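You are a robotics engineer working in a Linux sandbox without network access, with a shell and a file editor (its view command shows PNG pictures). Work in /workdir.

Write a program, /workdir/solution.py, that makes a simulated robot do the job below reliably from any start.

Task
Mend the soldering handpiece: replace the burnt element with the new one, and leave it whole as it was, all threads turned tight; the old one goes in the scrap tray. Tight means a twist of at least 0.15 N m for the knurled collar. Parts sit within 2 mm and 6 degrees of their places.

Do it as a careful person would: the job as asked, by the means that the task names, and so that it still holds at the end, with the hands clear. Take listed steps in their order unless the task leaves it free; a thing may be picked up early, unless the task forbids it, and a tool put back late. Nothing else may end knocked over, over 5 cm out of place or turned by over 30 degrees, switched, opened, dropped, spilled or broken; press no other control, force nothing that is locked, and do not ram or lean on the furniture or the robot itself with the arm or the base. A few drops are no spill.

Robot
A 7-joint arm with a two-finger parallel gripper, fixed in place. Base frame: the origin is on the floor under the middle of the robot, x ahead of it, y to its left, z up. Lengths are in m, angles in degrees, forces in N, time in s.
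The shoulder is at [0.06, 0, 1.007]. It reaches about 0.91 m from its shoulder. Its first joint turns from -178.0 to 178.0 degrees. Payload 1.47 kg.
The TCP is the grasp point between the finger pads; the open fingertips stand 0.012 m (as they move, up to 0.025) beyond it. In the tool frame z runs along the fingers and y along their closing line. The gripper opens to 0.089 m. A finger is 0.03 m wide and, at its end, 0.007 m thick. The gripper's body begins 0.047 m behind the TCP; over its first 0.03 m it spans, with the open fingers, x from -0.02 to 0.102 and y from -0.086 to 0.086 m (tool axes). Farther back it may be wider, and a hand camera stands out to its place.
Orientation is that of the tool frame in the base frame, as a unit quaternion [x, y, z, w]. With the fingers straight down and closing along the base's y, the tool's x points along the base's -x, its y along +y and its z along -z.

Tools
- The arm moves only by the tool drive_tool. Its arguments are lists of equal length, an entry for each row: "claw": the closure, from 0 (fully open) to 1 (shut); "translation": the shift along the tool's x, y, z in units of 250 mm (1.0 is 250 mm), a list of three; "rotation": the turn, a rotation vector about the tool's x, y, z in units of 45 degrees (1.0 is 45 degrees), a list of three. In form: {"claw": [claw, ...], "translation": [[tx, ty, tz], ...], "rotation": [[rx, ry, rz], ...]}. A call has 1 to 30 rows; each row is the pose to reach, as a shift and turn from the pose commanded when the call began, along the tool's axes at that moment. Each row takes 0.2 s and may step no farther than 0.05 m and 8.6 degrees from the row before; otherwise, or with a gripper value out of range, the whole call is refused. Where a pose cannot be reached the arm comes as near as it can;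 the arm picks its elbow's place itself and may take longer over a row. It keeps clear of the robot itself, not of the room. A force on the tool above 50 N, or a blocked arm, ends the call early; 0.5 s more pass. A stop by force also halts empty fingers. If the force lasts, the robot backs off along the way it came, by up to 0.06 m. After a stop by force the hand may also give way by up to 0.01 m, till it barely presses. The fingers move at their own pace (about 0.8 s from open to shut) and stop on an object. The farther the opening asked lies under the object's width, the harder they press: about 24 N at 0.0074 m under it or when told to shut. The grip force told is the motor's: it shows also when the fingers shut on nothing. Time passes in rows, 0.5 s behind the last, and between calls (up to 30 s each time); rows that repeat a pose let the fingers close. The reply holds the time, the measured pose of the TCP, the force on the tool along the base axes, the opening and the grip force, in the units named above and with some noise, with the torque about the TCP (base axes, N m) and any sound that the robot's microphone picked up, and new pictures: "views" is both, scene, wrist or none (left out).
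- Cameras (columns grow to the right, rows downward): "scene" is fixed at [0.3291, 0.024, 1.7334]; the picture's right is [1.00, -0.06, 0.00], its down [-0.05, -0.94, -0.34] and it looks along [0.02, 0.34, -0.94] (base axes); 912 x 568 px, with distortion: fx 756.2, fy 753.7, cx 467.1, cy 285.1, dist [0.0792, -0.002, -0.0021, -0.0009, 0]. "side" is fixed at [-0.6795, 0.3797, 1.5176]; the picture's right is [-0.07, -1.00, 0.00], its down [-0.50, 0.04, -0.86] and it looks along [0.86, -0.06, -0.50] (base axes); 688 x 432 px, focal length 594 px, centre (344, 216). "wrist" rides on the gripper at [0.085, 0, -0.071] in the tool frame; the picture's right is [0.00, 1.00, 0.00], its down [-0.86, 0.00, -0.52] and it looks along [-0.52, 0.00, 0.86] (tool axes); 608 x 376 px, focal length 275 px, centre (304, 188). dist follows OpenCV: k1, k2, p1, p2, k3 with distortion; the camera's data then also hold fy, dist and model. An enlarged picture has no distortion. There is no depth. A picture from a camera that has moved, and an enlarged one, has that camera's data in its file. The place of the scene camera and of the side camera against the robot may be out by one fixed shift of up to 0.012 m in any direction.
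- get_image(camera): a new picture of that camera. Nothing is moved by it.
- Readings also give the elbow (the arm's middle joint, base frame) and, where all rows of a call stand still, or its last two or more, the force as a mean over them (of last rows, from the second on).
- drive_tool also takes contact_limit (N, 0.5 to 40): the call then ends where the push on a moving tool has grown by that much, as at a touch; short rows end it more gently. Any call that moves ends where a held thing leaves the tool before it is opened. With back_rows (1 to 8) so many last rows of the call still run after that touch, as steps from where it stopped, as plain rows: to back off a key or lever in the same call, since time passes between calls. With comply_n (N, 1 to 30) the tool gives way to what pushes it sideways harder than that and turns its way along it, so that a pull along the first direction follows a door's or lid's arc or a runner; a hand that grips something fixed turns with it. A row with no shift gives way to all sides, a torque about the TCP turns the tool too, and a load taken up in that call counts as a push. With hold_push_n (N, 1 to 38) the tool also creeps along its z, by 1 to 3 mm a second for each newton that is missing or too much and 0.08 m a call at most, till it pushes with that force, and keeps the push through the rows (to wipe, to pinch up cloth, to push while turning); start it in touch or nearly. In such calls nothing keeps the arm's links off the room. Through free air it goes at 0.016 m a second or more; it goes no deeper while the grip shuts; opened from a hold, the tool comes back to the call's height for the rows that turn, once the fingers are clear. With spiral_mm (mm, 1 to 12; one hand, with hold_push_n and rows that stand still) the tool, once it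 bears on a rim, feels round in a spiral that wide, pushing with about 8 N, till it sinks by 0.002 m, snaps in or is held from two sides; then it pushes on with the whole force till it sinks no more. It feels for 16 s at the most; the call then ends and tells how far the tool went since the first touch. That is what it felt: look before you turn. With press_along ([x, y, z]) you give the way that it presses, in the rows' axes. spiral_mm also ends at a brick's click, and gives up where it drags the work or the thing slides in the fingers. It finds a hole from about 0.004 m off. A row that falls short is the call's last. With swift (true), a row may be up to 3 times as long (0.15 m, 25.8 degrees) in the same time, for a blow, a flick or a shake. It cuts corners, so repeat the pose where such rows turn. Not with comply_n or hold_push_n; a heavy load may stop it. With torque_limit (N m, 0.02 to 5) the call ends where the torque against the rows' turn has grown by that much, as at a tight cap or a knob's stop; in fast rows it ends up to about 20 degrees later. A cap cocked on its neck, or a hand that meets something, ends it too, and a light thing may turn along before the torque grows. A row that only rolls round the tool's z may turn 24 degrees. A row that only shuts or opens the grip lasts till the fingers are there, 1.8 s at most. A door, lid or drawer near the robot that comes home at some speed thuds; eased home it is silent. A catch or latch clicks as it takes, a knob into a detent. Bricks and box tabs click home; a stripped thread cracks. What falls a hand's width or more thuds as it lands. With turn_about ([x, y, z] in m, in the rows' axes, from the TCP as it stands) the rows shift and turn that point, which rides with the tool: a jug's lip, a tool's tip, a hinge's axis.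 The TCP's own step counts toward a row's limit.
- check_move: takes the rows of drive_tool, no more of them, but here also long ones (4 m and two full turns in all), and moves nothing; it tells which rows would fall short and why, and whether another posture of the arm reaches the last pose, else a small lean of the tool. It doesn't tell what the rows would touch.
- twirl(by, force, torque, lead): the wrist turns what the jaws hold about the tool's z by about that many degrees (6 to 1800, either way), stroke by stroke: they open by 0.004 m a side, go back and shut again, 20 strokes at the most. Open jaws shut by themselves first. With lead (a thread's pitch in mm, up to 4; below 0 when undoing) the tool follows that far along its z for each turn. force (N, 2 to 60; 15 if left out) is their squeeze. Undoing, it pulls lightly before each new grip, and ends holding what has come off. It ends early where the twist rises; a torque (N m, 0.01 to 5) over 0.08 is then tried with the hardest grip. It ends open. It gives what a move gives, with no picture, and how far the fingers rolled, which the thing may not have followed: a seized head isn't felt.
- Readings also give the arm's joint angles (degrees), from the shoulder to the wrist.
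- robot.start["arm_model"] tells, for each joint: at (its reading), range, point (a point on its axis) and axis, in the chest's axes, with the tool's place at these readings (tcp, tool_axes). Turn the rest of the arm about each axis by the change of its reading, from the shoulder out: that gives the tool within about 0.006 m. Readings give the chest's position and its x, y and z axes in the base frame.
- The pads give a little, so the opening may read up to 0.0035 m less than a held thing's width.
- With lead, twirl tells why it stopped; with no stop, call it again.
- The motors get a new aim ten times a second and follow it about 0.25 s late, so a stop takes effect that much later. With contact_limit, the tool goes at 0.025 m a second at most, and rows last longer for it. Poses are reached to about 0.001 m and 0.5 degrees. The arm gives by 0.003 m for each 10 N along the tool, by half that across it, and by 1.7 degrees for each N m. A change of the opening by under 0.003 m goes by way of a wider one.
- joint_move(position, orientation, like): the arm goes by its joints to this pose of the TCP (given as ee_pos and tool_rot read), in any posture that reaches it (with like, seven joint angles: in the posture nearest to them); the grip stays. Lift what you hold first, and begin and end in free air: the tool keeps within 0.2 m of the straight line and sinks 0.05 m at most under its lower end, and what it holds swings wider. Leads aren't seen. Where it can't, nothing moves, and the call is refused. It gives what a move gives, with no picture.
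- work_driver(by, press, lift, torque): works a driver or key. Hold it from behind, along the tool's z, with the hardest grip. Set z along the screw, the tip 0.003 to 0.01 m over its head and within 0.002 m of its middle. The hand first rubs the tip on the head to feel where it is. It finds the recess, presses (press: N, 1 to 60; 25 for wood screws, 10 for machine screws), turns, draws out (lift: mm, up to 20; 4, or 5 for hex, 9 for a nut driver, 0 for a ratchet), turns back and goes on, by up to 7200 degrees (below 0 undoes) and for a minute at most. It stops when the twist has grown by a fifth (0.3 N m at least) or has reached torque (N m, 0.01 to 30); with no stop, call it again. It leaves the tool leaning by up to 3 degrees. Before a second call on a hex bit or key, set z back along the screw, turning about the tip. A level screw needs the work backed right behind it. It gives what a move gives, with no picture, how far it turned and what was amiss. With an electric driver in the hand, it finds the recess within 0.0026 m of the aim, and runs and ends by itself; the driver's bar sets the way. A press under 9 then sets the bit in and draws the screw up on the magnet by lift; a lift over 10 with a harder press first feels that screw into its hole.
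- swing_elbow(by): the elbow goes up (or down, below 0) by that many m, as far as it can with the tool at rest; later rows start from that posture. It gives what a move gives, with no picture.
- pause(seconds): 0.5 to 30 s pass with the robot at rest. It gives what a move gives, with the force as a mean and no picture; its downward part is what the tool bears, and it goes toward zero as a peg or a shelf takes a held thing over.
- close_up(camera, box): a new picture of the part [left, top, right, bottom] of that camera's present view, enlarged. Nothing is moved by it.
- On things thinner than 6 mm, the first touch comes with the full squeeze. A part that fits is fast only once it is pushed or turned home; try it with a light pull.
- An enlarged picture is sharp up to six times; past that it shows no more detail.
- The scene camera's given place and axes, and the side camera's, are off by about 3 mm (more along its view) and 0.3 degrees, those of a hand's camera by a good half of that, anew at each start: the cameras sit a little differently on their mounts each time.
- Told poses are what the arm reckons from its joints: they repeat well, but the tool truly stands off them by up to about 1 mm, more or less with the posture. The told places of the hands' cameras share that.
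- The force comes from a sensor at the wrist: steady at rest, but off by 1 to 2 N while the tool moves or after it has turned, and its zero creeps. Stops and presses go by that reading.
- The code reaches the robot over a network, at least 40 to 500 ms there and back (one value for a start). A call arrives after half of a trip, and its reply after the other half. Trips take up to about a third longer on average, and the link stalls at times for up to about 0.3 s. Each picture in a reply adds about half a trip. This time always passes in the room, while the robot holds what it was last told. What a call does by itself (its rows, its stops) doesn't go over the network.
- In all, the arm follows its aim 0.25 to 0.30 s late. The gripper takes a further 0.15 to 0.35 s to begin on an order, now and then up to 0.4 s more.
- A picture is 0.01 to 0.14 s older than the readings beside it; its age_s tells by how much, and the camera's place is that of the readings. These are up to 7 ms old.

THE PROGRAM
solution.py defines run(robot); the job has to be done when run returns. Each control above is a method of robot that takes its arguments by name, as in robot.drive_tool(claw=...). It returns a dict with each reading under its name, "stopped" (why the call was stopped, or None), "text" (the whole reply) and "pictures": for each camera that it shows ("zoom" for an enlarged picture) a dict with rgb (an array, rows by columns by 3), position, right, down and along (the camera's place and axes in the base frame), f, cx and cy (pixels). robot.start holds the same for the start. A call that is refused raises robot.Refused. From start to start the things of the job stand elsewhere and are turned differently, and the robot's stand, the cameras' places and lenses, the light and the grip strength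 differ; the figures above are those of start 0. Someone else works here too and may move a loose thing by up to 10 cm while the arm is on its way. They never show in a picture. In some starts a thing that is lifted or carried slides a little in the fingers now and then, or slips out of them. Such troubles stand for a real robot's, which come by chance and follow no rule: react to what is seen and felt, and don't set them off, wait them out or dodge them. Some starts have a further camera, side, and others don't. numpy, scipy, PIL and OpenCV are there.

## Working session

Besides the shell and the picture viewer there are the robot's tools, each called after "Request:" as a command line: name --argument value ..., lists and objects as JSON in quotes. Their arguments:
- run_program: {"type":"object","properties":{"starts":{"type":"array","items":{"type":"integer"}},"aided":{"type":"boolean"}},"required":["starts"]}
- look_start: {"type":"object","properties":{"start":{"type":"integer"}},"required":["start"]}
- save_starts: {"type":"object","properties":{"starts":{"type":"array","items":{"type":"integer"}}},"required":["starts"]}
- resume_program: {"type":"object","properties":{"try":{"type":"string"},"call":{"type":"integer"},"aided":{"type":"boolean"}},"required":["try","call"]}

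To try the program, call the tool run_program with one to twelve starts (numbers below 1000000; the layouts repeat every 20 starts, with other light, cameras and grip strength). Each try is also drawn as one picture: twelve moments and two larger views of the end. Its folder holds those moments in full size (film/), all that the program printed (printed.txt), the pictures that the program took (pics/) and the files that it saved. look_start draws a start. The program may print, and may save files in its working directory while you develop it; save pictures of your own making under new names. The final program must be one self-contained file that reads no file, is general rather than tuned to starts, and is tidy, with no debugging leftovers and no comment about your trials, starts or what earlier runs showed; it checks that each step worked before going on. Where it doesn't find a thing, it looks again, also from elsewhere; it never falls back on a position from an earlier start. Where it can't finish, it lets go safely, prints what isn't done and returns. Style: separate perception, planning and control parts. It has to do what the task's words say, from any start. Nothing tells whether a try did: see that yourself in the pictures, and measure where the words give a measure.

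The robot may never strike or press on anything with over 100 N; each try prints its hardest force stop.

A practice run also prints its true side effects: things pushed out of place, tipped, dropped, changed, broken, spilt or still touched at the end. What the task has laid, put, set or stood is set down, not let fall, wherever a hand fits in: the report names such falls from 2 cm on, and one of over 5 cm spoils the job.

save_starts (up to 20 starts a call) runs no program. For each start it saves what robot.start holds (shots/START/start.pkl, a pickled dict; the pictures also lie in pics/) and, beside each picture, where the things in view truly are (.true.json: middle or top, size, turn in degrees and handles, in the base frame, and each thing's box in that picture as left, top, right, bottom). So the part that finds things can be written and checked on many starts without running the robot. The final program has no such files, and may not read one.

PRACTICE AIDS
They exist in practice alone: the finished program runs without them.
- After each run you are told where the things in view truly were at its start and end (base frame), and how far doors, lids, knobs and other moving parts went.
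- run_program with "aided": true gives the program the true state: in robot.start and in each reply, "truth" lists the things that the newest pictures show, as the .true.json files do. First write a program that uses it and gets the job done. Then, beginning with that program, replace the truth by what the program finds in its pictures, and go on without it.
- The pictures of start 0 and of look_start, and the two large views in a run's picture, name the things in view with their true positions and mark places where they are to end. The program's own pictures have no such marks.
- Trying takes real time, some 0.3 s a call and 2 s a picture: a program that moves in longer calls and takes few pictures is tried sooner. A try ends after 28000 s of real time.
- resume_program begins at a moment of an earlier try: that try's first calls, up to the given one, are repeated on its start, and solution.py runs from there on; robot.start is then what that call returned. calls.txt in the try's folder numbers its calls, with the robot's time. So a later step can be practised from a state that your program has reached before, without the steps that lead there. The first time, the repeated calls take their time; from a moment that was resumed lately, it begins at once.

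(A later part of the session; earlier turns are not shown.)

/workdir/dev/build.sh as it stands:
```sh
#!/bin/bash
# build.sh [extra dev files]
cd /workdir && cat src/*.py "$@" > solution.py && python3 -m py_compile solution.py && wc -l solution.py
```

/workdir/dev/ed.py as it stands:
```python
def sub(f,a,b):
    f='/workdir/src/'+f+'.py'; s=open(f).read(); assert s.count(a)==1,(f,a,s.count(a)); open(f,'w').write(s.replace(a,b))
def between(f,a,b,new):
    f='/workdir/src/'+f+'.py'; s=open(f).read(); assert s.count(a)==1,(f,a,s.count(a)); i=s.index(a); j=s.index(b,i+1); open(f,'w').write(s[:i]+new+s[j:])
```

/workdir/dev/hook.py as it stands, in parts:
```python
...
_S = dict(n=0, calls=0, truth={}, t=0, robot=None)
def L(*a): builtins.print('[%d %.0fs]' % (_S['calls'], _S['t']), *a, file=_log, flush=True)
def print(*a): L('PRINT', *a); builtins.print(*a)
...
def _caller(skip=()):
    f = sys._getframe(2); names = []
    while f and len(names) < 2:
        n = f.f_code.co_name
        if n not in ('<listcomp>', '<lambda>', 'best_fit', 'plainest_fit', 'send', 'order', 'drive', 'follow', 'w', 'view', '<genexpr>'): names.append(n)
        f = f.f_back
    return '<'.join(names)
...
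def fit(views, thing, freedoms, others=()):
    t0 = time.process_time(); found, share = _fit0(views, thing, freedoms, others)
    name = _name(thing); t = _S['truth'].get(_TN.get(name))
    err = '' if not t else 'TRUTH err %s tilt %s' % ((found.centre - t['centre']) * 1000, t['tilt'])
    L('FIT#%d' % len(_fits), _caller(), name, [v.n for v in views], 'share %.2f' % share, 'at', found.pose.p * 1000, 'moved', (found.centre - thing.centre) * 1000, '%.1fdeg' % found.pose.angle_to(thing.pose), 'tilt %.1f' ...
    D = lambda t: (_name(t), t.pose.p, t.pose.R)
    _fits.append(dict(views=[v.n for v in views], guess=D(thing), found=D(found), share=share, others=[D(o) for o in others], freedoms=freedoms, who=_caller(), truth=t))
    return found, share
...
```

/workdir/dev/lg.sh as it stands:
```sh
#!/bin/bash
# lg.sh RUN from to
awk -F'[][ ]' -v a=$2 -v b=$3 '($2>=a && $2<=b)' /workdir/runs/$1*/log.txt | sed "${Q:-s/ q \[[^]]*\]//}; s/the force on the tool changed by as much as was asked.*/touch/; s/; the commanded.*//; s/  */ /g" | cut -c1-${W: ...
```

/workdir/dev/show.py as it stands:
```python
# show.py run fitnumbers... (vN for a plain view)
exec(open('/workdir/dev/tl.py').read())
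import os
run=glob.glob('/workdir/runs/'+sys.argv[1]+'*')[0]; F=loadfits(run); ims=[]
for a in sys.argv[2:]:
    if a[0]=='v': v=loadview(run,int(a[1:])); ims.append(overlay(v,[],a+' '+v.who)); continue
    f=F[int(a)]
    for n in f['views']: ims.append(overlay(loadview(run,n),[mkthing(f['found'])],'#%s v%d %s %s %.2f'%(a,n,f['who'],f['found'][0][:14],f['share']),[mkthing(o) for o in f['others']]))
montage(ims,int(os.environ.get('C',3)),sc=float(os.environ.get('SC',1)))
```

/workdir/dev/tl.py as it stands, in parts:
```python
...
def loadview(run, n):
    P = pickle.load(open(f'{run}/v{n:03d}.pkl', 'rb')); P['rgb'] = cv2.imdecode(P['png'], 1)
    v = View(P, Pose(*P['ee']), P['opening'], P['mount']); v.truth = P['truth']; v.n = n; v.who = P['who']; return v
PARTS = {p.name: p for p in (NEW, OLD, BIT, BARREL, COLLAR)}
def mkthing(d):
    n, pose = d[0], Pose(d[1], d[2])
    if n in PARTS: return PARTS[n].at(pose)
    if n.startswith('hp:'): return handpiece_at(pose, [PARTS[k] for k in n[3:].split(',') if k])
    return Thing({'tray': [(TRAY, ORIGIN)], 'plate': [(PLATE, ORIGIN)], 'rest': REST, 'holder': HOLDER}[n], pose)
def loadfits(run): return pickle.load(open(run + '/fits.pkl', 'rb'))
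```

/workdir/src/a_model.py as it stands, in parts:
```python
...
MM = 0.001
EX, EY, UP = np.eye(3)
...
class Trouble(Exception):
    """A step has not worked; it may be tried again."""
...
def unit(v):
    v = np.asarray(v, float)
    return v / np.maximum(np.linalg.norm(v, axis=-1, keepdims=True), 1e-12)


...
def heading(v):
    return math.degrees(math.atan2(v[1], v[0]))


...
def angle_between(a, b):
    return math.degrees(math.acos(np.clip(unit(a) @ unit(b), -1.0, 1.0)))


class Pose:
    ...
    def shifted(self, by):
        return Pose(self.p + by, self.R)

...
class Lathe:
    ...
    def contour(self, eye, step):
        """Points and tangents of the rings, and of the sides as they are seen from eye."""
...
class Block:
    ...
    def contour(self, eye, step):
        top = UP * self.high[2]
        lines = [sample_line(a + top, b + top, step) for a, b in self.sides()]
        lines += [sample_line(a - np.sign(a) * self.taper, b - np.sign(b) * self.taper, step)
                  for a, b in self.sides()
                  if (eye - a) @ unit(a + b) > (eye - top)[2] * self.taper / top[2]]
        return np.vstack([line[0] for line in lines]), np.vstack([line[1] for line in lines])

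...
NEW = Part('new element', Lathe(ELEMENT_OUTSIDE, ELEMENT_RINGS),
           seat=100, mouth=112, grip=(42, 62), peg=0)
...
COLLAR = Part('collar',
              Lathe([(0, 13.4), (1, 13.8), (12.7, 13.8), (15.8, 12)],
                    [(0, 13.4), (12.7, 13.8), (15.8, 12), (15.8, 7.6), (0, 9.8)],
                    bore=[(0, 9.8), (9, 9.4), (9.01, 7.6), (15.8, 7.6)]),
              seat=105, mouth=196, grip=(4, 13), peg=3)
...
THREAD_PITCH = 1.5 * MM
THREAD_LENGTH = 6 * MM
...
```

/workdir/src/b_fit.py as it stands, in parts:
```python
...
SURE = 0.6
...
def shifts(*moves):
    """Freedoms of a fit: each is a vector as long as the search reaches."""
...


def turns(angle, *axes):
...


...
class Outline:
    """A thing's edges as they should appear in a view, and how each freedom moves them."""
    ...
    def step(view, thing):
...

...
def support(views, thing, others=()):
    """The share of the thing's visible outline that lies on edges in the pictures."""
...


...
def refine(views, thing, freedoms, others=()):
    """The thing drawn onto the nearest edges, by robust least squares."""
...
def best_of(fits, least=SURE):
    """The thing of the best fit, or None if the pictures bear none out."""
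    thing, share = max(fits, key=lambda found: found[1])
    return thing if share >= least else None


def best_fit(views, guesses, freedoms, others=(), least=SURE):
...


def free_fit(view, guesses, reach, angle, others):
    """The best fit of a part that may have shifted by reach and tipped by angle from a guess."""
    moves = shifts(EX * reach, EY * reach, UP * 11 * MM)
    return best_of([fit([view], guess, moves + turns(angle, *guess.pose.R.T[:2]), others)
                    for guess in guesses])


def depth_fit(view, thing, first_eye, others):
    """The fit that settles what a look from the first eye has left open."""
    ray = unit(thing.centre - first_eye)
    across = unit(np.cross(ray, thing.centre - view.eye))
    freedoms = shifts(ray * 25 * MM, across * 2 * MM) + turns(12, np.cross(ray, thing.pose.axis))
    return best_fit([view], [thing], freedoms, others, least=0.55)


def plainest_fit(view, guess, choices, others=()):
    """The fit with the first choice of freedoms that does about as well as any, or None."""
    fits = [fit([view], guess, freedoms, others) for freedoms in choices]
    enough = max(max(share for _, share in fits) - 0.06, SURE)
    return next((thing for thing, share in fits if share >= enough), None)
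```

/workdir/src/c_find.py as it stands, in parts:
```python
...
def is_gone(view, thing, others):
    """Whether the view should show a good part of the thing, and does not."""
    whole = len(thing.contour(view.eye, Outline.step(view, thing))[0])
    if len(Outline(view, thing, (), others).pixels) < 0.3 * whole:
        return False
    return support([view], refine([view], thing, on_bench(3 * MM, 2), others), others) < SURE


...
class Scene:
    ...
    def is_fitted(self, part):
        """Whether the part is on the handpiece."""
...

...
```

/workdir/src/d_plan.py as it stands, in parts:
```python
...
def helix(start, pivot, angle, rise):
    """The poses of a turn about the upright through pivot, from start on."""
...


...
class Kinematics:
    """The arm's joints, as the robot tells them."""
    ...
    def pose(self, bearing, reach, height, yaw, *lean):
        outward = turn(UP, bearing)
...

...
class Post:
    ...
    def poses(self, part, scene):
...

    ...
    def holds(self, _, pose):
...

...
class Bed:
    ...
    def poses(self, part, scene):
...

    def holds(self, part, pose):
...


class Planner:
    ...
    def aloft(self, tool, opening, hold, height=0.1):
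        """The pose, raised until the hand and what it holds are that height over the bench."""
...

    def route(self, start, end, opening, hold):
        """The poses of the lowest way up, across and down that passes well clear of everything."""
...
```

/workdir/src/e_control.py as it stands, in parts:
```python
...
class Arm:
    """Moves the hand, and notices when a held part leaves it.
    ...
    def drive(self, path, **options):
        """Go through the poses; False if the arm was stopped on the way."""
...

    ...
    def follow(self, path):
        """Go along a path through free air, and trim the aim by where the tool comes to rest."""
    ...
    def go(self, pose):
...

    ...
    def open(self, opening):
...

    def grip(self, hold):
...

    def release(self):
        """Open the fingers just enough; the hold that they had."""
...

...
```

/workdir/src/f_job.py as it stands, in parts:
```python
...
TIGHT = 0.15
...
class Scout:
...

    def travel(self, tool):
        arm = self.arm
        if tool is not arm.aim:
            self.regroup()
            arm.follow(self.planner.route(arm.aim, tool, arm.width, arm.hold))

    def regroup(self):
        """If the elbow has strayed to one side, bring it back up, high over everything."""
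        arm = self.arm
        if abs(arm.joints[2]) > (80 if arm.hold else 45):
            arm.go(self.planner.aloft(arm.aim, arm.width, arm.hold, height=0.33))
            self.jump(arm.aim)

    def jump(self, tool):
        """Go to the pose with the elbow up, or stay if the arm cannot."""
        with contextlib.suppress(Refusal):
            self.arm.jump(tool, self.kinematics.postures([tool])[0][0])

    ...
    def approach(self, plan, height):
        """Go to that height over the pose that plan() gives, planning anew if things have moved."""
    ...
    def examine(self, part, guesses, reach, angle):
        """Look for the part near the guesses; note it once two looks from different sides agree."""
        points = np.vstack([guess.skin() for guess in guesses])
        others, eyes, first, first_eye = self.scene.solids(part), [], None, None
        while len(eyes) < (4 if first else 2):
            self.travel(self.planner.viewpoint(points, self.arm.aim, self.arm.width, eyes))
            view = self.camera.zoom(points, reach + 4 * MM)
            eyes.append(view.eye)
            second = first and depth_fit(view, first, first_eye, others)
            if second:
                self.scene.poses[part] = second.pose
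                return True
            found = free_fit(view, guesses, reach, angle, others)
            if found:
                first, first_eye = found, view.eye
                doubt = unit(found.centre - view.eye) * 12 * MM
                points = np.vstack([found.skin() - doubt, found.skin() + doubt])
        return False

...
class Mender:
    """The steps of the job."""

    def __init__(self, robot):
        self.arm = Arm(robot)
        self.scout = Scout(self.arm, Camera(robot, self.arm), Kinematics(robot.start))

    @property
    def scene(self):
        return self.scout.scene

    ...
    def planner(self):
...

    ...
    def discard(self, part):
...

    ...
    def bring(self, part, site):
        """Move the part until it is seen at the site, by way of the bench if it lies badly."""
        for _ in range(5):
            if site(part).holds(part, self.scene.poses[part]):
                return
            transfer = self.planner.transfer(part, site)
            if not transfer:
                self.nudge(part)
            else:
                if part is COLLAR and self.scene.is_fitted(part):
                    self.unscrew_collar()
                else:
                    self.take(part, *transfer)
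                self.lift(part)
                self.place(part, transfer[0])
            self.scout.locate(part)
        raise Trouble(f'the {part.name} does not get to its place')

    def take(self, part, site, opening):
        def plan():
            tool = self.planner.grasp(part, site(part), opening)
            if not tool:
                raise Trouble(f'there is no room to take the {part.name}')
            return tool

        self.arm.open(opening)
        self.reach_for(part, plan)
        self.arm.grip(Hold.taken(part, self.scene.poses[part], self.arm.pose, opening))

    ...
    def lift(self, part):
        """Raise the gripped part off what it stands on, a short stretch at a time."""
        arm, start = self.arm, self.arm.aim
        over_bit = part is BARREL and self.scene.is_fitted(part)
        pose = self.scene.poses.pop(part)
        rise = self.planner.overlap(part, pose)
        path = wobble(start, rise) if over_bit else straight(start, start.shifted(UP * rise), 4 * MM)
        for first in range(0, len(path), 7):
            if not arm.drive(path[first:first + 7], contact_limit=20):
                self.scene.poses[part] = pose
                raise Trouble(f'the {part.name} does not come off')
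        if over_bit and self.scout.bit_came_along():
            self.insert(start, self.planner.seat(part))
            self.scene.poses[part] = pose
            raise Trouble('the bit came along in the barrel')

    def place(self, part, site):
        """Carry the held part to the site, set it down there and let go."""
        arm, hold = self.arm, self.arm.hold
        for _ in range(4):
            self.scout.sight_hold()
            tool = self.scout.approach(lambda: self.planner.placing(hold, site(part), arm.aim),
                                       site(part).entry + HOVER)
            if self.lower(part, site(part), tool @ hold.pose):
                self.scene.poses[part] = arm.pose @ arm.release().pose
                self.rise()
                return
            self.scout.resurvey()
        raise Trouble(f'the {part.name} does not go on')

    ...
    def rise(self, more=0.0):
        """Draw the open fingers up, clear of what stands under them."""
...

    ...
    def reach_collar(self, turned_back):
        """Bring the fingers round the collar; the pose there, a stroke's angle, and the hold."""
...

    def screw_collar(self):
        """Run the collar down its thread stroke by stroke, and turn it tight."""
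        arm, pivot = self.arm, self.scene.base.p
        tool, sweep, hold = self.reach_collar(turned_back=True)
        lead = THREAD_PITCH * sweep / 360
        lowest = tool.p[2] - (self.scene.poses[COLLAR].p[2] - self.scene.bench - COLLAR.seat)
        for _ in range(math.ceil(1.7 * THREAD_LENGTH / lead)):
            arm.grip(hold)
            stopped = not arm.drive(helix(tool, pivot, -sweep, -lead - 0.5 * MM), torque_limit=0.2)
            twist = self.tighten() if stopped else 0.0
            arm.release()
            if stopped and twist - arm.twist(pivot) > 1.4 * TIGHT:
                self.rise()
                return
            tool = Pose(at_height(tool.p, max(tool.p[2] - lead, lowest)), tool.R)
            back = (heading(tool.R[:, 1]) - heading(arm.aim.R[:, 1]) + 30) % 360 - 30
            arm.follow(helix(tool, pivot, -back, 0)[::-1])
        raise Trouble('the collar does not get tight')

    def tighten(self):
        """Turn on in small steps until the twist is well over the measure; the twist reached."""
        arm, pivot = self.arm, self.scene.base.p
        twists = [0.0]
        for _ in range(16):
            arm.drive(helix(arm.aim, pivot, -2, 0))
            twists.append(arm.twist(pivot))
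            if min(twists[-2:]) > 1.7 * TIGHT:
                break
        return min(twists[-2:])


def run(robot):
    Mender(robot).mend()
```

```bash
cd /workdir && grep -h "depth_fit.* collar" runs/016_start2[467]/log.txt | sed 's/depth_fit<examine//; s/moved.*deg//' | cut -c1-150; grep -h "free_fit.* collar.*share 0.\(61\|79\)" runs/016_start26/log.txt | cut -c1-130
```

```text
[65 172s] FIT#61  collar [26] share 0.73 at [286.83 442.17 845.63]  tilt 0.3 TRUTH err [0.81 0.21 0.53] tilt 0 0.4s
[159 405s] FIT#71  collar [34] share 0.86 at [268.55 593.83 752.77]  tilt 1.5 TRUTH err [0.57 0.04 0.66] tilt 0 0.4s
[384 895s] FIT#175  collar [102] share 0.87 at [286.8  442.81 851.8 ]  tilt 0.8 TRUTH err [0.73 0.9  0.7 ] tilt 0 0.3s
[455 1085s] FIT#182  collar [105] share 0.54 at [287.5  442.86 845.57]  tilt 4.1 TRUTH err [0.95 0.97 0.44] tilt 0 0.3s
[458 1094s] FIT#189  collar [106] share 0.66 at [286.44 442.51 845.07]  tilt 0.6 TRUTH err [ 0.38  0.56 -0.03] tilt 0 0.3s
[116 343s] FIT#49  collar [26] share 0.92 at [322.83 647.74 752.81]  tilt 0.9 TRUTH err [-0.16 -0.14  0.71] tilt 0 0.4s
[313 810s] FIT#153  collar [87] share 0.45 at [390.53 548.07 819.07]  tilt 6.9 TRUTH err [  69.41 -101.28   66.92] tilt 0 0.2s
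[316 822s] FIT#160  collar [88] share 0.21 at [383.21 546.48 900.27]  tilt 10.9 TRUTH err [  61.31 -101.03  148.02] tilt 0 0.2s
[319 835s] FIT#167  collar [89] share 0.26 at [375.25 550.09 904.63]  tilt 21.2 TRUTH err [ 56.03 -98.25 151.99] tilt 0 0.4s
[323 852s] FIT#176  collar [91] share 0.80 at [322.27 648.42 752.55]  tilt 3.7 TRUTH err [ 0.15 -0.09  0.44] tilt 0 0.3s
[349 928s] FIT#192  collar [99] share 0.73 at [392.75 548.44 852.42]  tilt 2.1 TRUTH err [0.93 0.67 1.31] tilt 0 0.4s
[414 1123s] FIT#199  collar [102] share 0.58 at [391.94 550.02 845.59]  tilt 3.9 TRUTH err [0.34 1.65 0.48] tilt 0 0.3s
[158 373s] FIT#61  collar [26] share 0.49 at [426.48 439.12 823.65]  tilt 4.7 TRUTH err [ 104.84 -134.33   71.52] tilt 0 0.3s
[161 383s] FIT#68  collar [27] share 0.17 at [426.53 431.3  892.13]  tilt 14.3 TRUTH err [ 106.34 -141.98  139.79] tilt 0 0.3s
[163 389s] FIT#75  collar [28] share 0.25 at [419.97 438.26 896.61]  tilt 12.1 TRUTH err [  98.63 -134.21  144.33] tilt 0 0.4s
[167 403s] FIT#84  collar [30] share 0.82 at [321.95 573.46 751.91]  tilt 1.7 TRUTH err [ 0.16 -0.45 -0.19] tilt 0 0.4s
[361 799s] FIT#177  collar [89] share 0.71 at [427.96 441.19 851.21]  tilt 0.3 TRUTH err [-0.03 -0.77  0.11] tilt 0 0.2s
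[448 1003s] FIT#184  collar [92] share 0.57 at [427.56 441.07 845.12]  tilt 3.1 TRUTH err [-0.01 -0.92  0.01] tilt 0 0.2s
[311 803s] FIT#147 free_fit<examine collar [86] share 0.61 at [391.74 550.75 848.17] moved [-0.14  2.16 -4.  ] 4.1deg tilt 4.1 TRU
[313 810s] FIT#156 free_fit<examine collar [87] share 0.79 at [394.   542.55 893.33] moved [ 2.42 -4.86  7.03] 11.2deg tilt 11.2 T
```

```bash
cd /workdir && C=3 python3 dev/show.py 016_start26 147 153 156 176 192 199
```

```text
(no output)
```

View /workdir/m.png

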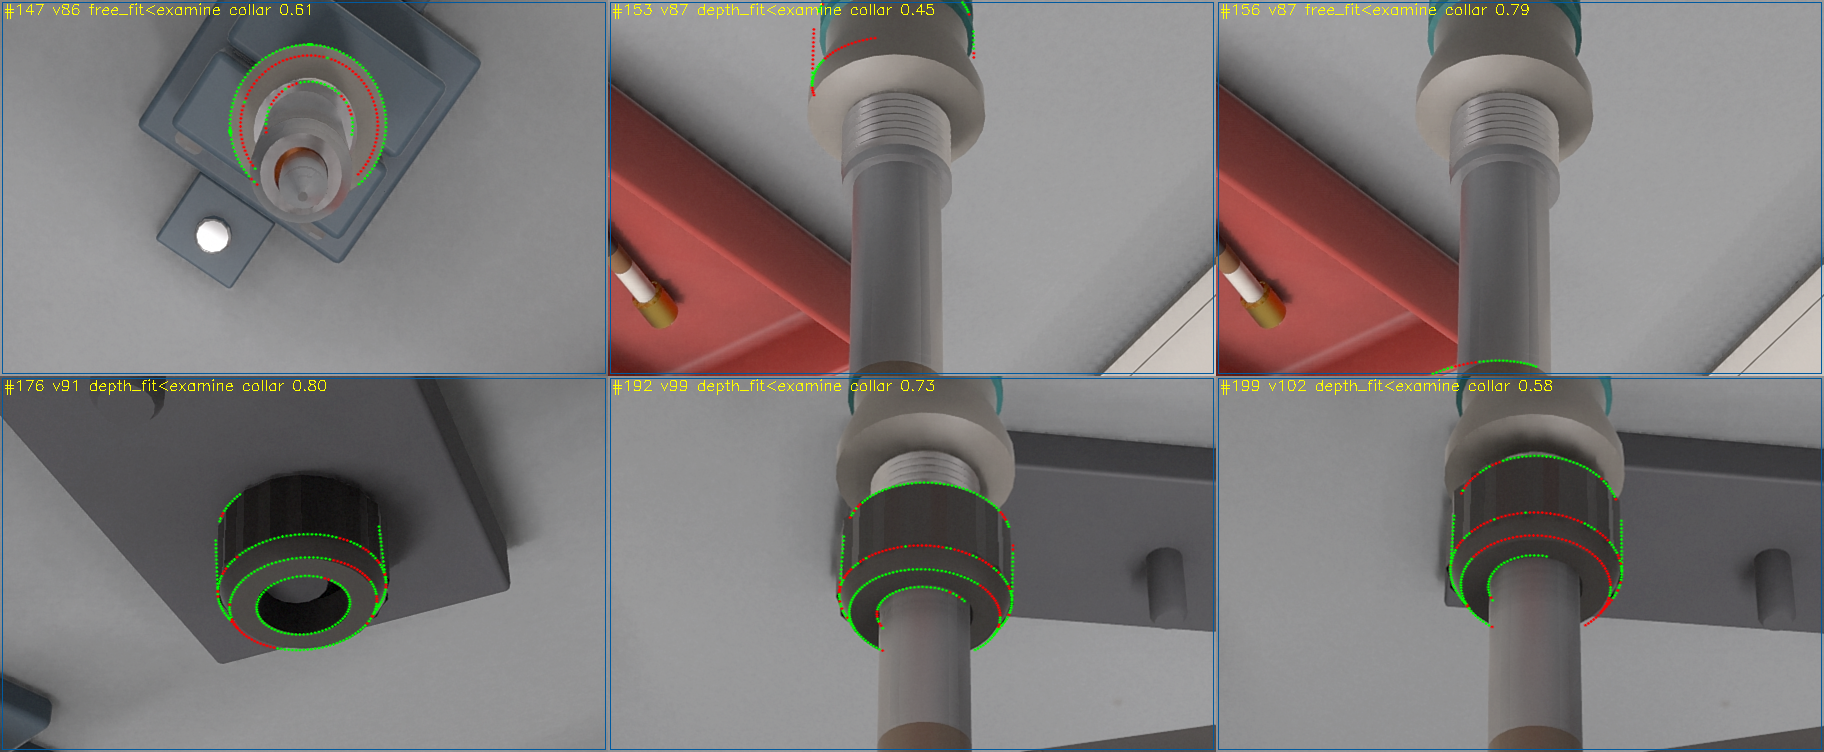

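```bash
cd /workdir && python3 - <<'E'
exec(open('dev/ed.py').read())
between('b_fit','def free_fit','def plainest_fit','''def exposure(view, thing, others):
    """The share of the thing's outline that is neither hidden nor out of the picture."""
    whole = thing.contour(view.eye, Outline.step(view, thing))[0]
    return len(Outline(view, thing, (), others).pixels) / max(len(whole), 1)


def free_fit(view, guesses, reach, angle, others):
    """The best fit of a part that may have shifted by reach and tipped by angle from a guess."""
    moves = shifts(EX * reach, EY * reach, UP * 11 * MM)
    fits = [fit([view], guess, moves + turns(angle, *guess.pose.R.T[:2]), others)
            for guess in guesses]
    return best_of([found for found in fits if exposure(view, found[0], others) > 0.55])


def depth_fit(view, thing, first_view, others):
    """The fit that settles what the first view has left open, or None if the two disagree."""
    ray = unit(thing.centre - first_view.eye)
    across = unit(np.cross(ray, thing.centre - view.eye))
    hinge = unit(np.cross(ray, thing.pose.axis))
    freedoms = (shifts(ray * 25 * MM, across * 2 * MM, np.cross(ray, across) * MM)
                + turns(12, hinge) + turns(4, np.cross(hinge, thing.pose.axis)))
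    found = refine([first_view, view], fit([view], thing, freedoms, others)[0], freedoms, others)
    shares = [support([each], found, others) for each in (first_view, view)]
    agreed = min(shares) > 0.5 and np.mean(shares) > SURE and exposure(view, found, others) > 0.5
    return found if agreed else None


''')
sub('b_fit','key=lambda found: found[1])','key=lambda found: found[1], default=(None, 0))')
between('c_find','    whole = len(thing.contour','    return support([view], refine','''    if exposure(view, thing, others) < 0.3:
        return False
''')
sub('f_job','others, eyes, first, first_eye =','others, eyes, first, first_view =')
sub('f_job','depth_fit(view, first, first_eye, others)','depth_fit(view, first, first_view, others)')
sub('f_job','first, first_eye = found, view.eye','first, first_view = found, view')
E
cat > dev/u7.py <<'E'
exec(open('/workdir/dev/tl.py').read())
from multiprocessing import Pool
def job(a):
    run,i=a; F=loadfits(run); f=F[i]
    first=[g for g in F[:i] if g['who'].startswith('free_fit') and np.allclose(g['found'][1],f['guess'][1])][-1]
    v0,view=loadview(run,first['views'][0]),loadview(run,f['views'][0]); thing=mkthing(f['guess']); others=[mkthing(o) for o in f['others'] if o[0]!='holder' or np.allclose(o[1],f['others'][0][1])]
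    ray = unit(thing.centre - v0.eye); across = unit(np.cross(ray, thing.centre - view.eye)); hinge = unit(np.cross(ray, thing.pose.axis))
    fr = (shifts(ray * 25 * MM, across * 2 * MM, np.cross(ray, across) * MM)+ turns(12, hinge) + turns(4, np.cross(hinge, thing.pose.axis)))
    found = refine([v0, view], fit([view], thing, fr, others)[0], fr, others)
    sh=[support([e],found,others) for e in (v0,view)]; ex=[exposure(v0,thing,others),exposure(view,found,others)]
    t=f['truth']; e=(found.centre-t['centre'])*1000 if t else np.full(3,np.nan); e0=(mkthing(f['found']).centre-t['centre'])*1000 if t else e
    return f['guess'][0],run[-11:],i,f['share'],sh,ex,e0,e,angle_between(found.pose.axis,UP)
J=[(run,i) for run in sorted(glob.glob('/workdir/runs/016_*')+glob.glob('/workdir/runs/015_start3*')) for i,f in enumerate(loadfits(run)) if f['who'].startswith('depth_fit')]
R=Pool(4).map(job,J)
for n in PARTS:
    r=[x for x in R if x[0]==n and np.abs(x[6]).max()<6]
    print(n,len(r),'old min %.2f'%min(x[3] for x in r),'new min',np.min([x[4] for x in r],0),'mean min %.2f'%min(np.mean(x[4]) for x in r),'exp',np.min([x[5] for x in r],0),'rms',np.sqrt(np.mean([x[6]**2 for x in r],0)),np.sqrt(np.mean([x[7]**2 for x in r],0)),'tilt %.1f'%max(x[8] for x in r))
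for x in R:
    if not np.abs(x[6]).max()<6: print(x[:3],np.round(x[4],2),np.round(x[5],2))
E
nproc; python3 dev/u7.py
```

```text
2
new element 14 old min 0.88 new min [0.22 0.83] mean min 0.56 exp [0.78 0.74] rms [0.55 0.47 0.39] [1.03 0.65 1.81] tilt 0.9
burnt element 14 old min 0.72 new min [0.55 0.72] mean min 0.73 exp [1. 1.] rms [0.58 0.71 0.4 ] [0.61 0.84 1.12] tilt 93.3
soldering bit 15 old min 0.88 new min [0.1  0.64] mean min 0.52 exp [0.83 0.87] rms [0.39 0.63 0.45] [0.74 0.73 1.07] tilt 0.9
barrel 14 old min 0.84 new min [0.3  0.83] mean min 0.62 exp [0.87 0.9 ] rms [0.53 0.59 0.3 ] [0.67 0.62 0.61] tilt 0.4
collar 24 old min 0.54 new min [0.21 0.64] mean min 0.56 exp [0.71 0.78] rms [0.63 0.69 0.55] [0.75 0.93 1.19] tilt 1.8
('collar', '016_start26', 153) [0.   0.57] [0.74 0.13]
('collar', '016_start26', 160) [0.77 0.24] [0.07 0.67]
('collar', '016_start26', 167) [0.18 0.25] [0.07 0.86]
('collar', '016_start27', 61) [0.22 0.46] [0.7  0.43]
('collar', '016_start27', 68) [0.58 0.18] [0.08 0.86]
('collar', '016_start27', 75) [0.  0.3] [0.08 0.82]
```

```bash
cd /workdir && python3 - <<'E'
exec(open('dev/ed.py').read())
between('b_fit','def depth_fit','def plainest_fit','''def depth_fit(view, thing, first_eye, others):
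    """The fit that settles what a look from the first eye has left open, or None."""
    ray = unit(thing.centre - first_eye)
    across = unit(np.cross(ray, thing.centre - view.eye))
    hinge = unit(np.cross(ray, thing.pose.axis))
    freedoms = (shifts(ray * 25 * MM, across * 2 * MM)
                + turns(12, hinge) + turns(5, np.cross(hinge, thing.pose.axis)))
    found = best_fit([view], [thing], freedoms, others, least=0.55)
    return found if found and exposure(view, found, others) > 0.5 else None


''')
sub('f_job','others, eyes, first, first_view =','others, eyes, first, first_eye =')
sub('f_job','depth_fit(view, first, first_view, others)','depth_fit(view, first, first_eye, others)')
sub('f_job','first, first_view = found, view','first, first_eye = found, view.eye')
E
sed -i 's/, np.cross(ray, across) \* MM)+ turns(12, hinge) + turns(4/)+ turns(12, hinge) + turns(5/; s/found = refine(\[v0, view\], \(fit(\[view\], thing, fr, others)\[0\]\), fr, others)/found = \1/; s/Pool(4)/Pool(2)/' dev/u7.py; python3 dev/u7.py
```

```text
new element 14 old min 0.88 new min [0.79 0.88] mean min 0.88 exp [0.78 0.72] rms [0.55 0.47 0.39] [0.55 0.47 0.39] tilt 0.5
burnt element 14 old min 0.72 new min [0.49 0.72] mean min 0.67 exp [1. 1.] rms [0.58 0.71 0.4 ] [0.57 0.71 0.4 ] tilt 93.5
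soldering bit 15 old min 0.88 new min [0.45 0.79] mean min 0.62 exp [0.83 0.88] rms [0.39 0.63 0.45] [0.39 0.63 0.49] tilt 1.7
barrel 14 old min 0.84 new min [0.64 0.84] mean min 0.79 exp [0.87 0.9 ] rms [0.53 0.59 0.3 ] [0.53 0.59 0.3 ] tilt 0.5
collar 24 old min 0.54 new min [0.61 0.63] mean min 0.64 exp [0.71 0.77] rms [0.63 0.69 0.55] [0.62 0.69 0.57] tilt 1.6
('collar', '016_start26', 153) [0.   0.38] [0.74 0.24]
('collar', '016_start26', 160) [0.05 0.22] [0.07 0.65]
('collar', '016_start26', 167) [0.06 0.25] [0.07 0.91]
('collar', '016_start27', 61) [0.21 0.45] [0.7  0.44]
('collar', '016_start27', 68) [0.5  0.17] [0.08 0.85]
('collar', '016_start27', 75) [0.   0.23] [0.08 0.81]
```

```bash
cd /workdir && python3 - <<'E'
exec(open('dev/ed.py').read())
between('f_job','    def screw_collar(self):','def run(robot)','''    def screw_collar(self):
        """Run the collar down its thread stroke by stroke, and turn it tight."""
        arm, pivot = self.arm, self.scene.base.p
        top, sweep, hold = self.reach_collar(turned_back=True)
        travel = max(self.scene.poses[COLLAR].p[2] - self.scene.bench - COLLAR.seat, 0)
        tool, turned, resisted = top, 0.0, False
        while turned < 1.7 * 360 * THREAD_LENGTH / THREAD_PITCH:
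            if not resisted:
                arm.grip(hold)
                stroke = helix(tool, pivot, -sweep, -THREAD_PITCH * sweep / 360 - 0.5 * MM)
                resisted = not arm.drive(stroke, torque_limit=0.2)
                arm.release()
            elif self.tighten(hold) > 1.4 * TIGHT:
                self.rise()
                return
            else:
                resisted = False
            back = (heading(tool.R[:, 1]) - heading(arm.aim.R[:, 1]) + 30) % 360 - 30
            turned += back
            tool = top.shifted(-UP * min(THREAD_PITCH * turned / 360, travel))
            arm.follow(helix(tool, pivot, -back, 0)[::-1])
        raise Trouble('the collar does not get tight')

    def tighten(self, hold):
        """Turn the collar on in small steps and let go; the twist that it has borne.

        The sensor's zero shifts as the hand turns, so it is read before and after.
        """
        arm, pivot = self.arm, self.scene.base.p
        zero = arm.twist(pivot)
        borne = twist = zero
        arm.grip(hold)
        for step in range(20):
            arm.drive(helix(arm.aim, pivot, -2, 0))
            twist, last = arm.twist(pivot), twist
            borne = max(borne, min(twist, last))
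            if borne - zero > 2 * TIGHT or (step >= 8 and borne - zero < TIGHT / 2):
                break
        arm.release()
        return borne - max(zero, arm.twist(pivot))


''')
between('f_job','    def travel(self, tool):','    def jump(self','''    def travel(self, tool):
        arm = self.arm
        if tool is not arm.aim:
            self.regroup(80 if arm.hold else 35)
            arm.follow(self.planner.route(arm.aim, tool, arm.width, arm.hold))

    def regroup(self, tolerance):
        """If the elbow has strayed to one side, bring it back up, high over everything."""
        arm = self.arm
        if abs(arm.joints[2]) > tolerance:
            arm.go(self.planner.aloft(arm.aim, arm.width, arm.hold, height=0.33))
            self.jump(arm.aim)

''')
sub('f_job','''        self.arm.open(opening)
        self.scout.approach(lambda: tool''','''        self.arm.open(opening)
        self.scout.regroup(10)
        self.scout.approach(lambda: tool''')
E
W=220 dev/lg.sh 016_start26 290 298 | grep -v FIT;  W=220 dev/lg.sh 016_start27 136 141 | grep -v FIT
```

```text
[290 749s] feel<approach 1 tip [327.3 649.8 867.8] F [0.0, 0.1, -0.1] Mz -0.01 w 0.0415 
[292 752s] go<reach_down 3 tip [327.6 648.8 866.7] F [0.0, 0.0, 0.3] Mz 0.0 w 0.0415 
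[293 758s] feel<reach_down 26 tip [327.4 649.3 763.2] F [0.0, -0.1, -0.1] Mz 0.01 w 0.0415 
[294 760s] open<grip 2 tip [327.7 649.8 763.6] F [0.1, 0.3, 0.1] Mz -0.03 w 0.0271 
[294 760s] >> lift collar
[295 763s] lift<bring 7 tip [327.2 649.7 785.3] F [0.0, -0.1, -0.3] Mz 0.0 w 0.0271 
[295 763s] >> place collar seat
[297 767s] travel<approach 22 tip [327.7 648.6 966.4] F [0.5, -0.2, 0.3] Mz 0.01 w 0.0 stopped in row 13: the held thing left the tool
[297 767s] PRINT Trouble: the collar has left the fingers.
[297 767s] >> free_hand
[298 769s] open<free_hand 2 tip [327.3 648.7 966.6] F [0.3, -0.3, -0.1] Mz 0.03 w 0.0079 
[136 315s] lift<bring 7 tip [427.5 441.3 965.2] F [-0.3, 0.3, 0.2] Mz -0.03 w 0.0275 
[136 315s] >> place collar peg
[138 321s] travel<approach 23 tip [320. 574.3 856.5] F [0.0, 0.3, 0.3] Mz -0.03 w 0.0275 
[140 326s] feel<approach 17 tip [319.8 575.2 797.6] F [0.3, 0.0, -0.1] Mz 0.0 w 0.0 stopped in row 17: the held thing left the tool
[140 326s] PRINT Trouble: the collar has left the fingers.
[140 326s] >> free_hand
[141 327s] open<free_hand 2 tip [319.8 575.2 797.5] F [0.1, -0.2, -0.3] Mz 0.02 w 0.0081 
```

```bash
cd /workdir && python3 - <<'E'
exec(open('dev/ed.py').read())
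sub('f_job','''            if site(part).holds(part, self.scene.poses[part]):
                return
''','''            if part not in self.unsettled and site(part).holds(part, self.scene.poses[part]):
                return
''')
sub('f_job','''Kinematics(robot.start))
''','''Kinematics(robot.start))
        self.unsettled = set()
''')
sub('f_job','''    """The steps of the job."""''','''    """The steps of the job. A part is unsettled from when it is lifted until it is set down."""''')
sub('f_job','''        pose = self.scene.poses.pop(part)
        rise''','''        pose = self.scene.poses.pop(part)
        self.unsettled.add(part)
        rise''')
sub('f_job','''arm.pose @ arm.release().pose
''','''arm.pose @ arm.release().pose
                self.unsettled.discard(part)
''')
E
cat > dev/x_drop.py <<'E'
_send0 = Arm.send
_D = dict(rng=None, seen=set(), p=0.7)
def _send(self, poses, **options):
    if _D['rng'] is None: _D['rng'] = np.random.default_rng(int(abs(self.robot.start['ee_pos'][0]) * 1e4) + globals().get('SEED', 0))
    rng = _D['rng']
    if self.hold and not options and len(poses) > 8 and 'travel' in [f.name for f in traceback.extract_stack()]:
        key = (self.hold.part.name, _S['Mender'].scene.is_fitted(NEW))
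        if key not in _D['seen']:
            _D['seen'].add(key)
            if rng.random() < _D['p']:
                k = int(len(poses) * rng.uniform(0.15, 0.8)); hold, self.hold = self.hold, None
                L('PRINT DROP', hold.part.name, np.round((poses[k] @ hold.pose).p * 1000))
                self.opening = hold.part.width + 8 * MM; k0 = max(k - 2, 1)
                self.opening = 0; _send0(self, poses[:k0]); self.opening = hold.part.width + 8 * MM
                _send0(self, poses[k0:k0 + 4]); self.opening = 0; self.hold = hold
                return _send0(self, [self.aim] * 2)
    return _send0(self, poses, **options)
Arm.send = _send
ATTEMPTS = 4
E
sed -i "s/'send', 'order',/'send', '_send', 'order',/" dev/hook.py; bash dev/build.sh dev/hook.py dev/x_drop.py
```

```text
2057 solution.py
```

Request:
run_program --starts '[41,42,48,53]' --aided true

```text
start 41: the program ran to its end; ended at 532 s after 212 calls; force stops 0; side effects: none; picture: runs/018_start41/film.png
truly, at the start (base frame, m): copper soldering bit middle [0.428, 0.442, 0.91], turned -45.0 degrees; steel barrel middle [0.428, 0.442, 0.885], turned -45.0 degrees; new element middle [0.239, 0.453, 0.787], turned -53.0 degrees; knurled collar middle [0.428, 0.442, 0.853], turned -45.0 degrees; scrap top [0.462, 0.295, 0.744], turned -46.0 degrees; remote control middle [0.608, 0.12, 0.748], turned -41.0 degrees; scrap tray middle [0.462, 0.295, 0.754], turned -46.0 degrees; white return box right front ear middle [0.695, -0.02, 0.741], turned to -0.0 degrees (shut 90.0, open 0.0); white return box inner wall middle [0.732, 0.102, 0.741], turned to -0.0 degrees (shut 90.0, open 0.0); repaired tuner middle [0.72, 0.234, 0.749], turned -50.0 degrees; white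 return box wall top middle [0.753, 0.081, 0.741], turned to -0.0 degrees (shut 90.0, open 0.0); white return box front wall middle [0.774, 0.06, 0.741], turned to -0.0 degrees (shut 90.0, open 0.0)
truly, at the end (base frame, m): copper soldering bit middle [0.428, 0.442, 0.91], turned -45.0 degrees; steel barrel middle [0.427, 0.442, 0.885], turned -45.0 degrees; new element middle [0.239, 0.453, 0.787], turned -53.0 degrees; knurled collar middle [0.455, 0.621, 0.754], turned -112.0 degrees; scrap top [0.462, 0.295, 0.744], turned -46.0 degrees; leaflet middle [0.636, 0.564, 0.873], turned -54.0 degrees; black peg rest middle [0.303, 0.501, 0.756], turned -53.0 degrees; scrap tray middle [0.462, 0.295, 0.754], turned -46.0 degrees
truly, parts that move: white return box right front ear turns from 90 (shut) to 0 (open) degrees: -0 at the start, -0 to -0 on the way, -0 at the end; white return box inner wall turns from 90 (shut) to 0 (open) degrees: -0 at the start, -0 to -0 on the way, -0 at the end; white return box wall top turns from 90 (shut) to 0 (open) degrees: -0 at the start, -0 to -0 on the way, -0 at the end; white return box front wall turns from 90 (shut) to 0 (open) degrees: -0 at the start, -0 to -0 on the way, -0 at the end
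Trouble: the collar has left the fingers.
Trouble: there is no room to take the collar.
Trouble: there is no room to take the collar.
Trouble: there is no room to take the collar.
Not done: take the collar off; take the barrel off; take the bit off; lay the burnt element in the scrap tray; put the new element in; push the new element home; put the bit on; put the barrel on; screw the collar tight; check the scrap tray.

start 42: the program ran to its end; ended at 2047 s after 859 calls; force stops 0; side effects: si burnt was dropped, not set down; picture: runs/018_start42/film.png
truly, at the start (base frame, m): copper soldering bit middle [0.463, 0.477, 0.91], turned -45.0 degrees; steel barrel middle [0.463, 0.477, 0.885], turned -45.0 degrees; new element middle [0.241, 0.473, 0.787], turned -59.0 degrees; knurled collar middle [0.463, 0.477, 0.853], turned -45.0 degrees; scrap top [0.494, 0.376, 0.744], turned -47.0 degrees; black peg rest middle [0.309, 0.514, 0.756], turned -59.0 degrees
truly, at the end (base frame, m): copper soldering bit middle [0.463, 0.478, 0.91], turned 14.0 degrees; steel barrel middle [0.463, 0.477, 0.885], turned -143.0 degrees; new element middle [0.463, 0.477, 0.875], turned -81.0 degrees; knurled collar middle [0.463, 0.477, 0.853], turned 91.0 degrees; burnt element middle [0.492, 0.376, 0.748], turned 130.0 degrees; scrap top [0.494, 0.377, 0.744], turned -46.0 degrees; scrap tray middle [0.494, 0.377, 0.754], turned -46.0 degrees; leaflet middle [0.662, 0.588, 0.873], turned -46.0 degrees; remote control middle [0.643, 0.156, 0.748], turned -41.0 degrees; repaired tuner middle [0.755, 0.27, 0.749], turned -50.0 degrees; black peg rest middle [0.309, 0.514, 0.756], turned -59.0 degrees; white return box inner wall middle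 [0.768, 0.137, 0.741], turned to -0.0 degrees (shut 90.0, open 0.0)
truly, parts that move: white return box inner wall turns from 90 (shut) to 0 (open) degrees: -0 at the start, -0 to -0 on the way, -0 at the end; white return box wall top turns from 90 (shut) to 0 (open) degrees: -0 at the start, -0 to -0 on the way, -0 at the end; white return box front wall turns from 90 (shut) to 0 (open) degrees: -0 at the start, -0 to -0 on the way, -0 at the end; white return box right front ear turns from 90 (shut) to 0 (open) degrees: -0 at the start, -0 to -0 on the way, -0 at the end; white return box left front ear turns from 90 (shut) to 0 (open) degrees: -0 at the start, -0 to -0 on the way, -0 at the end
Trouble: the collar has left the fingers.
Trouble: the barrel has left the fingers.
Trouble: the soldering bit has left the fingers.
Trouble: the burnt element has left the fingers.
Trouble: the new element has left the fingers.
Trouble: the new element has left the fingers.
Trouble: the soldering bit has left the fingers.
Trouble: the barrel has left the fingers.
Trouble: the collar has left the fingers.
The handpiece is mended.

start 48: the program ran to its end; ended at 1502 s after 682 calls; force stops 0; side effects: none; picture: runs/018_start48/film.png
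truly, at the start (base frame, m): copper soldering bit middle [0.357, 0.442, 0.91], turned -45.0 degrees; steel barrel middle [0.357, 0.442, 0.885], turned -45.0 degrees; new element middle [0.152, 0.444, 0.787], turned -56.0 degrees; knurled collar middle [0.357, 0.442, 0.853], turned -45.0 degrees; scrap top [0.424, 0.289, 0.744], turned -60.0 degrees; black peg rest middle [0.219, 0.489, 0.756], turned -56.0 degrees
truly, at the end (base frame, m): copper soldering bit middle [0.357, 0.442, 0.91], turned -178.0 degrees; steel barrel middle [0.357, 0.442, 0.885], turned 10.0 degrees; new element middle [0.357, 0.442, 0.875], turned -35.0 degrees; knurled collar middle [0.357, 0.442, 0.853], turned -75.0 degrees; burnt element middle [0.424, 0.289, 0.748], turned 117.0 degrees; scrap top [0.424, 0.289, 0.744], turned -60.0 degrees; scrap tray middle [0.424, 0.289, 0.754], turned -60.0 degrees; remote control middle [0.537, 0.12, 0.748], turned -41.0 degrees; repaired tuner middle [0.649, 0.234, 0.749], turned -50.0 degrees; leaflet middle [0.546, 0.561, 0.873], turned -45.0 degrees; white return box inner wall middle [0.662, 0.102, 0.741], turned to -0.0 degrees (shut 90.0, open 0.0); black peg rest middle [0.219, 0.489, 0.756], turned -56.0 degrees; white return box wall top middle [0.682, 0.081, 0.741], turned to -0.0 degrees (shut 90.0, open 0.0)
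truly, parts that move: white return box inner wall turns from 90 (shut) to 0 (open) degrees: -0 at the start, -0 to -0 on the way, -0 at the end; white return box wall top turns from 90 (shut) to 0 (open) degrees: -0 at the start, -0 to -0 on the way, -0 at the end; white return box front wall turns from 90 (shut) to 0 (open) degrees: -0 at the start, -0 to -0 on the way, -0 at the end; white return box left front ear turns from 90 (shut) to 0 (open) degrees: -0 at the start, -0 to -0 on the way, -0 at the end; white return box right front ear turns from 90 (shut) to 0 (open) degrees: -0 at the start, -0 to -0 on the way, -0 at the end
Trouble: the collar has left the fingers.
Trouble: the soldering bit has left the fingers.
Trouble: the new element has left the fingers.
Trouble: the barrel has left the fingers.
Trouble: the collar has left the fingers.
The handpiece is mended.

start 53: the program ran to its end; ended at 1074 s after 420 calls; force stops 0; side effects: si collar on the floor; picture: runs/018_start53/film.png
truly, at the start (base frame, m): copper soldering bit middle [0.392, 0.477, 0.91], turned -45.0 degrees; steel barrel middle [0.392, 0.477, 0.885], turned -45.0 degrees; new element middle [0.228, 0.447, 0.787], turned -37.0 degrees; knurled collar middle [0.392, 0.477, 0.853], turned -45.0 degrees; scrap top [0.506, 0.404, 0.744], turned -32.0 degrees
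truly, at the end (base frame, m): copper soldering bit middle [0.393, 0.477, 0.91], turned -45.0 degrees; steel barrel middle [0.392, 0.477, 0.885], turned -45.0 degrees; new element middle [0.228, 0.447, 0.787], turned -37.0 degrees; knurled collar middle [0.376, 0.777, 0.014], turned -56.0 degrees; scrap top [0.506, 0.404, 0.744], turned -32.0 degrees; leaflet middle [0.559, 0.629, 0.873], turned -48.0 degrees; scrap tray middle [0.506, 0.404, 0.754], turned -32.0 degrees; repaired tuner middle [0.685, 0.27, 0.749], turned -50.0 degrees; black peg rest middle [0.276, 0.511, 0.756], turned -37.0 degrees; remote control middle [0.573, 0.156, 0.748], turned -41.0 degrees
truly, parts that move: white return box inner wall turns from 90 (shut) to 0 (open) degrees: -0 at the start, -0 to -0 on the way, -0 at the end; white return box wall top turns from 90 (shut) to 0 (open) degrees: -0 at the start, -0 to -0 on the way, -0 at the end; white return box front wall turns from 90 (shut) to 0 (open) degrees: -0 at the start, -0 to -0 on the way, -0 at the end; white return box right front ear turns from 90 (shut) to 0 (open) degrees: -0 at the start, -0 to -0 on the way, -0 at the end; white return box left front ear turns from 90 (shut) to 0 (open) degrees: -0 at the start, -0 to -0 on the way, -0 at the end; white return box right side turns from 90 (shut) to 0 (open) degrees: -0 at the start, -0 to -0 on the way, -0 at the end; white return box left side turns from 90 (shut) to 0 (open) degrees: -0 at the start, -0 to -0 on the way, -0 at the end
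Trouble: the collar has left the fingers.
Trouble: there is no room to take the collar.
Trouble: there is no room to take the collar.
Trouble: the collar is not where it was.
Not done: take the collar off; take the barrel off; take the bit off; lay the burnt element in the scrap tray; put the new element in; push the new element home; put the bit on; put the barrel on; screw the collar tight; check the scrap tray.
```

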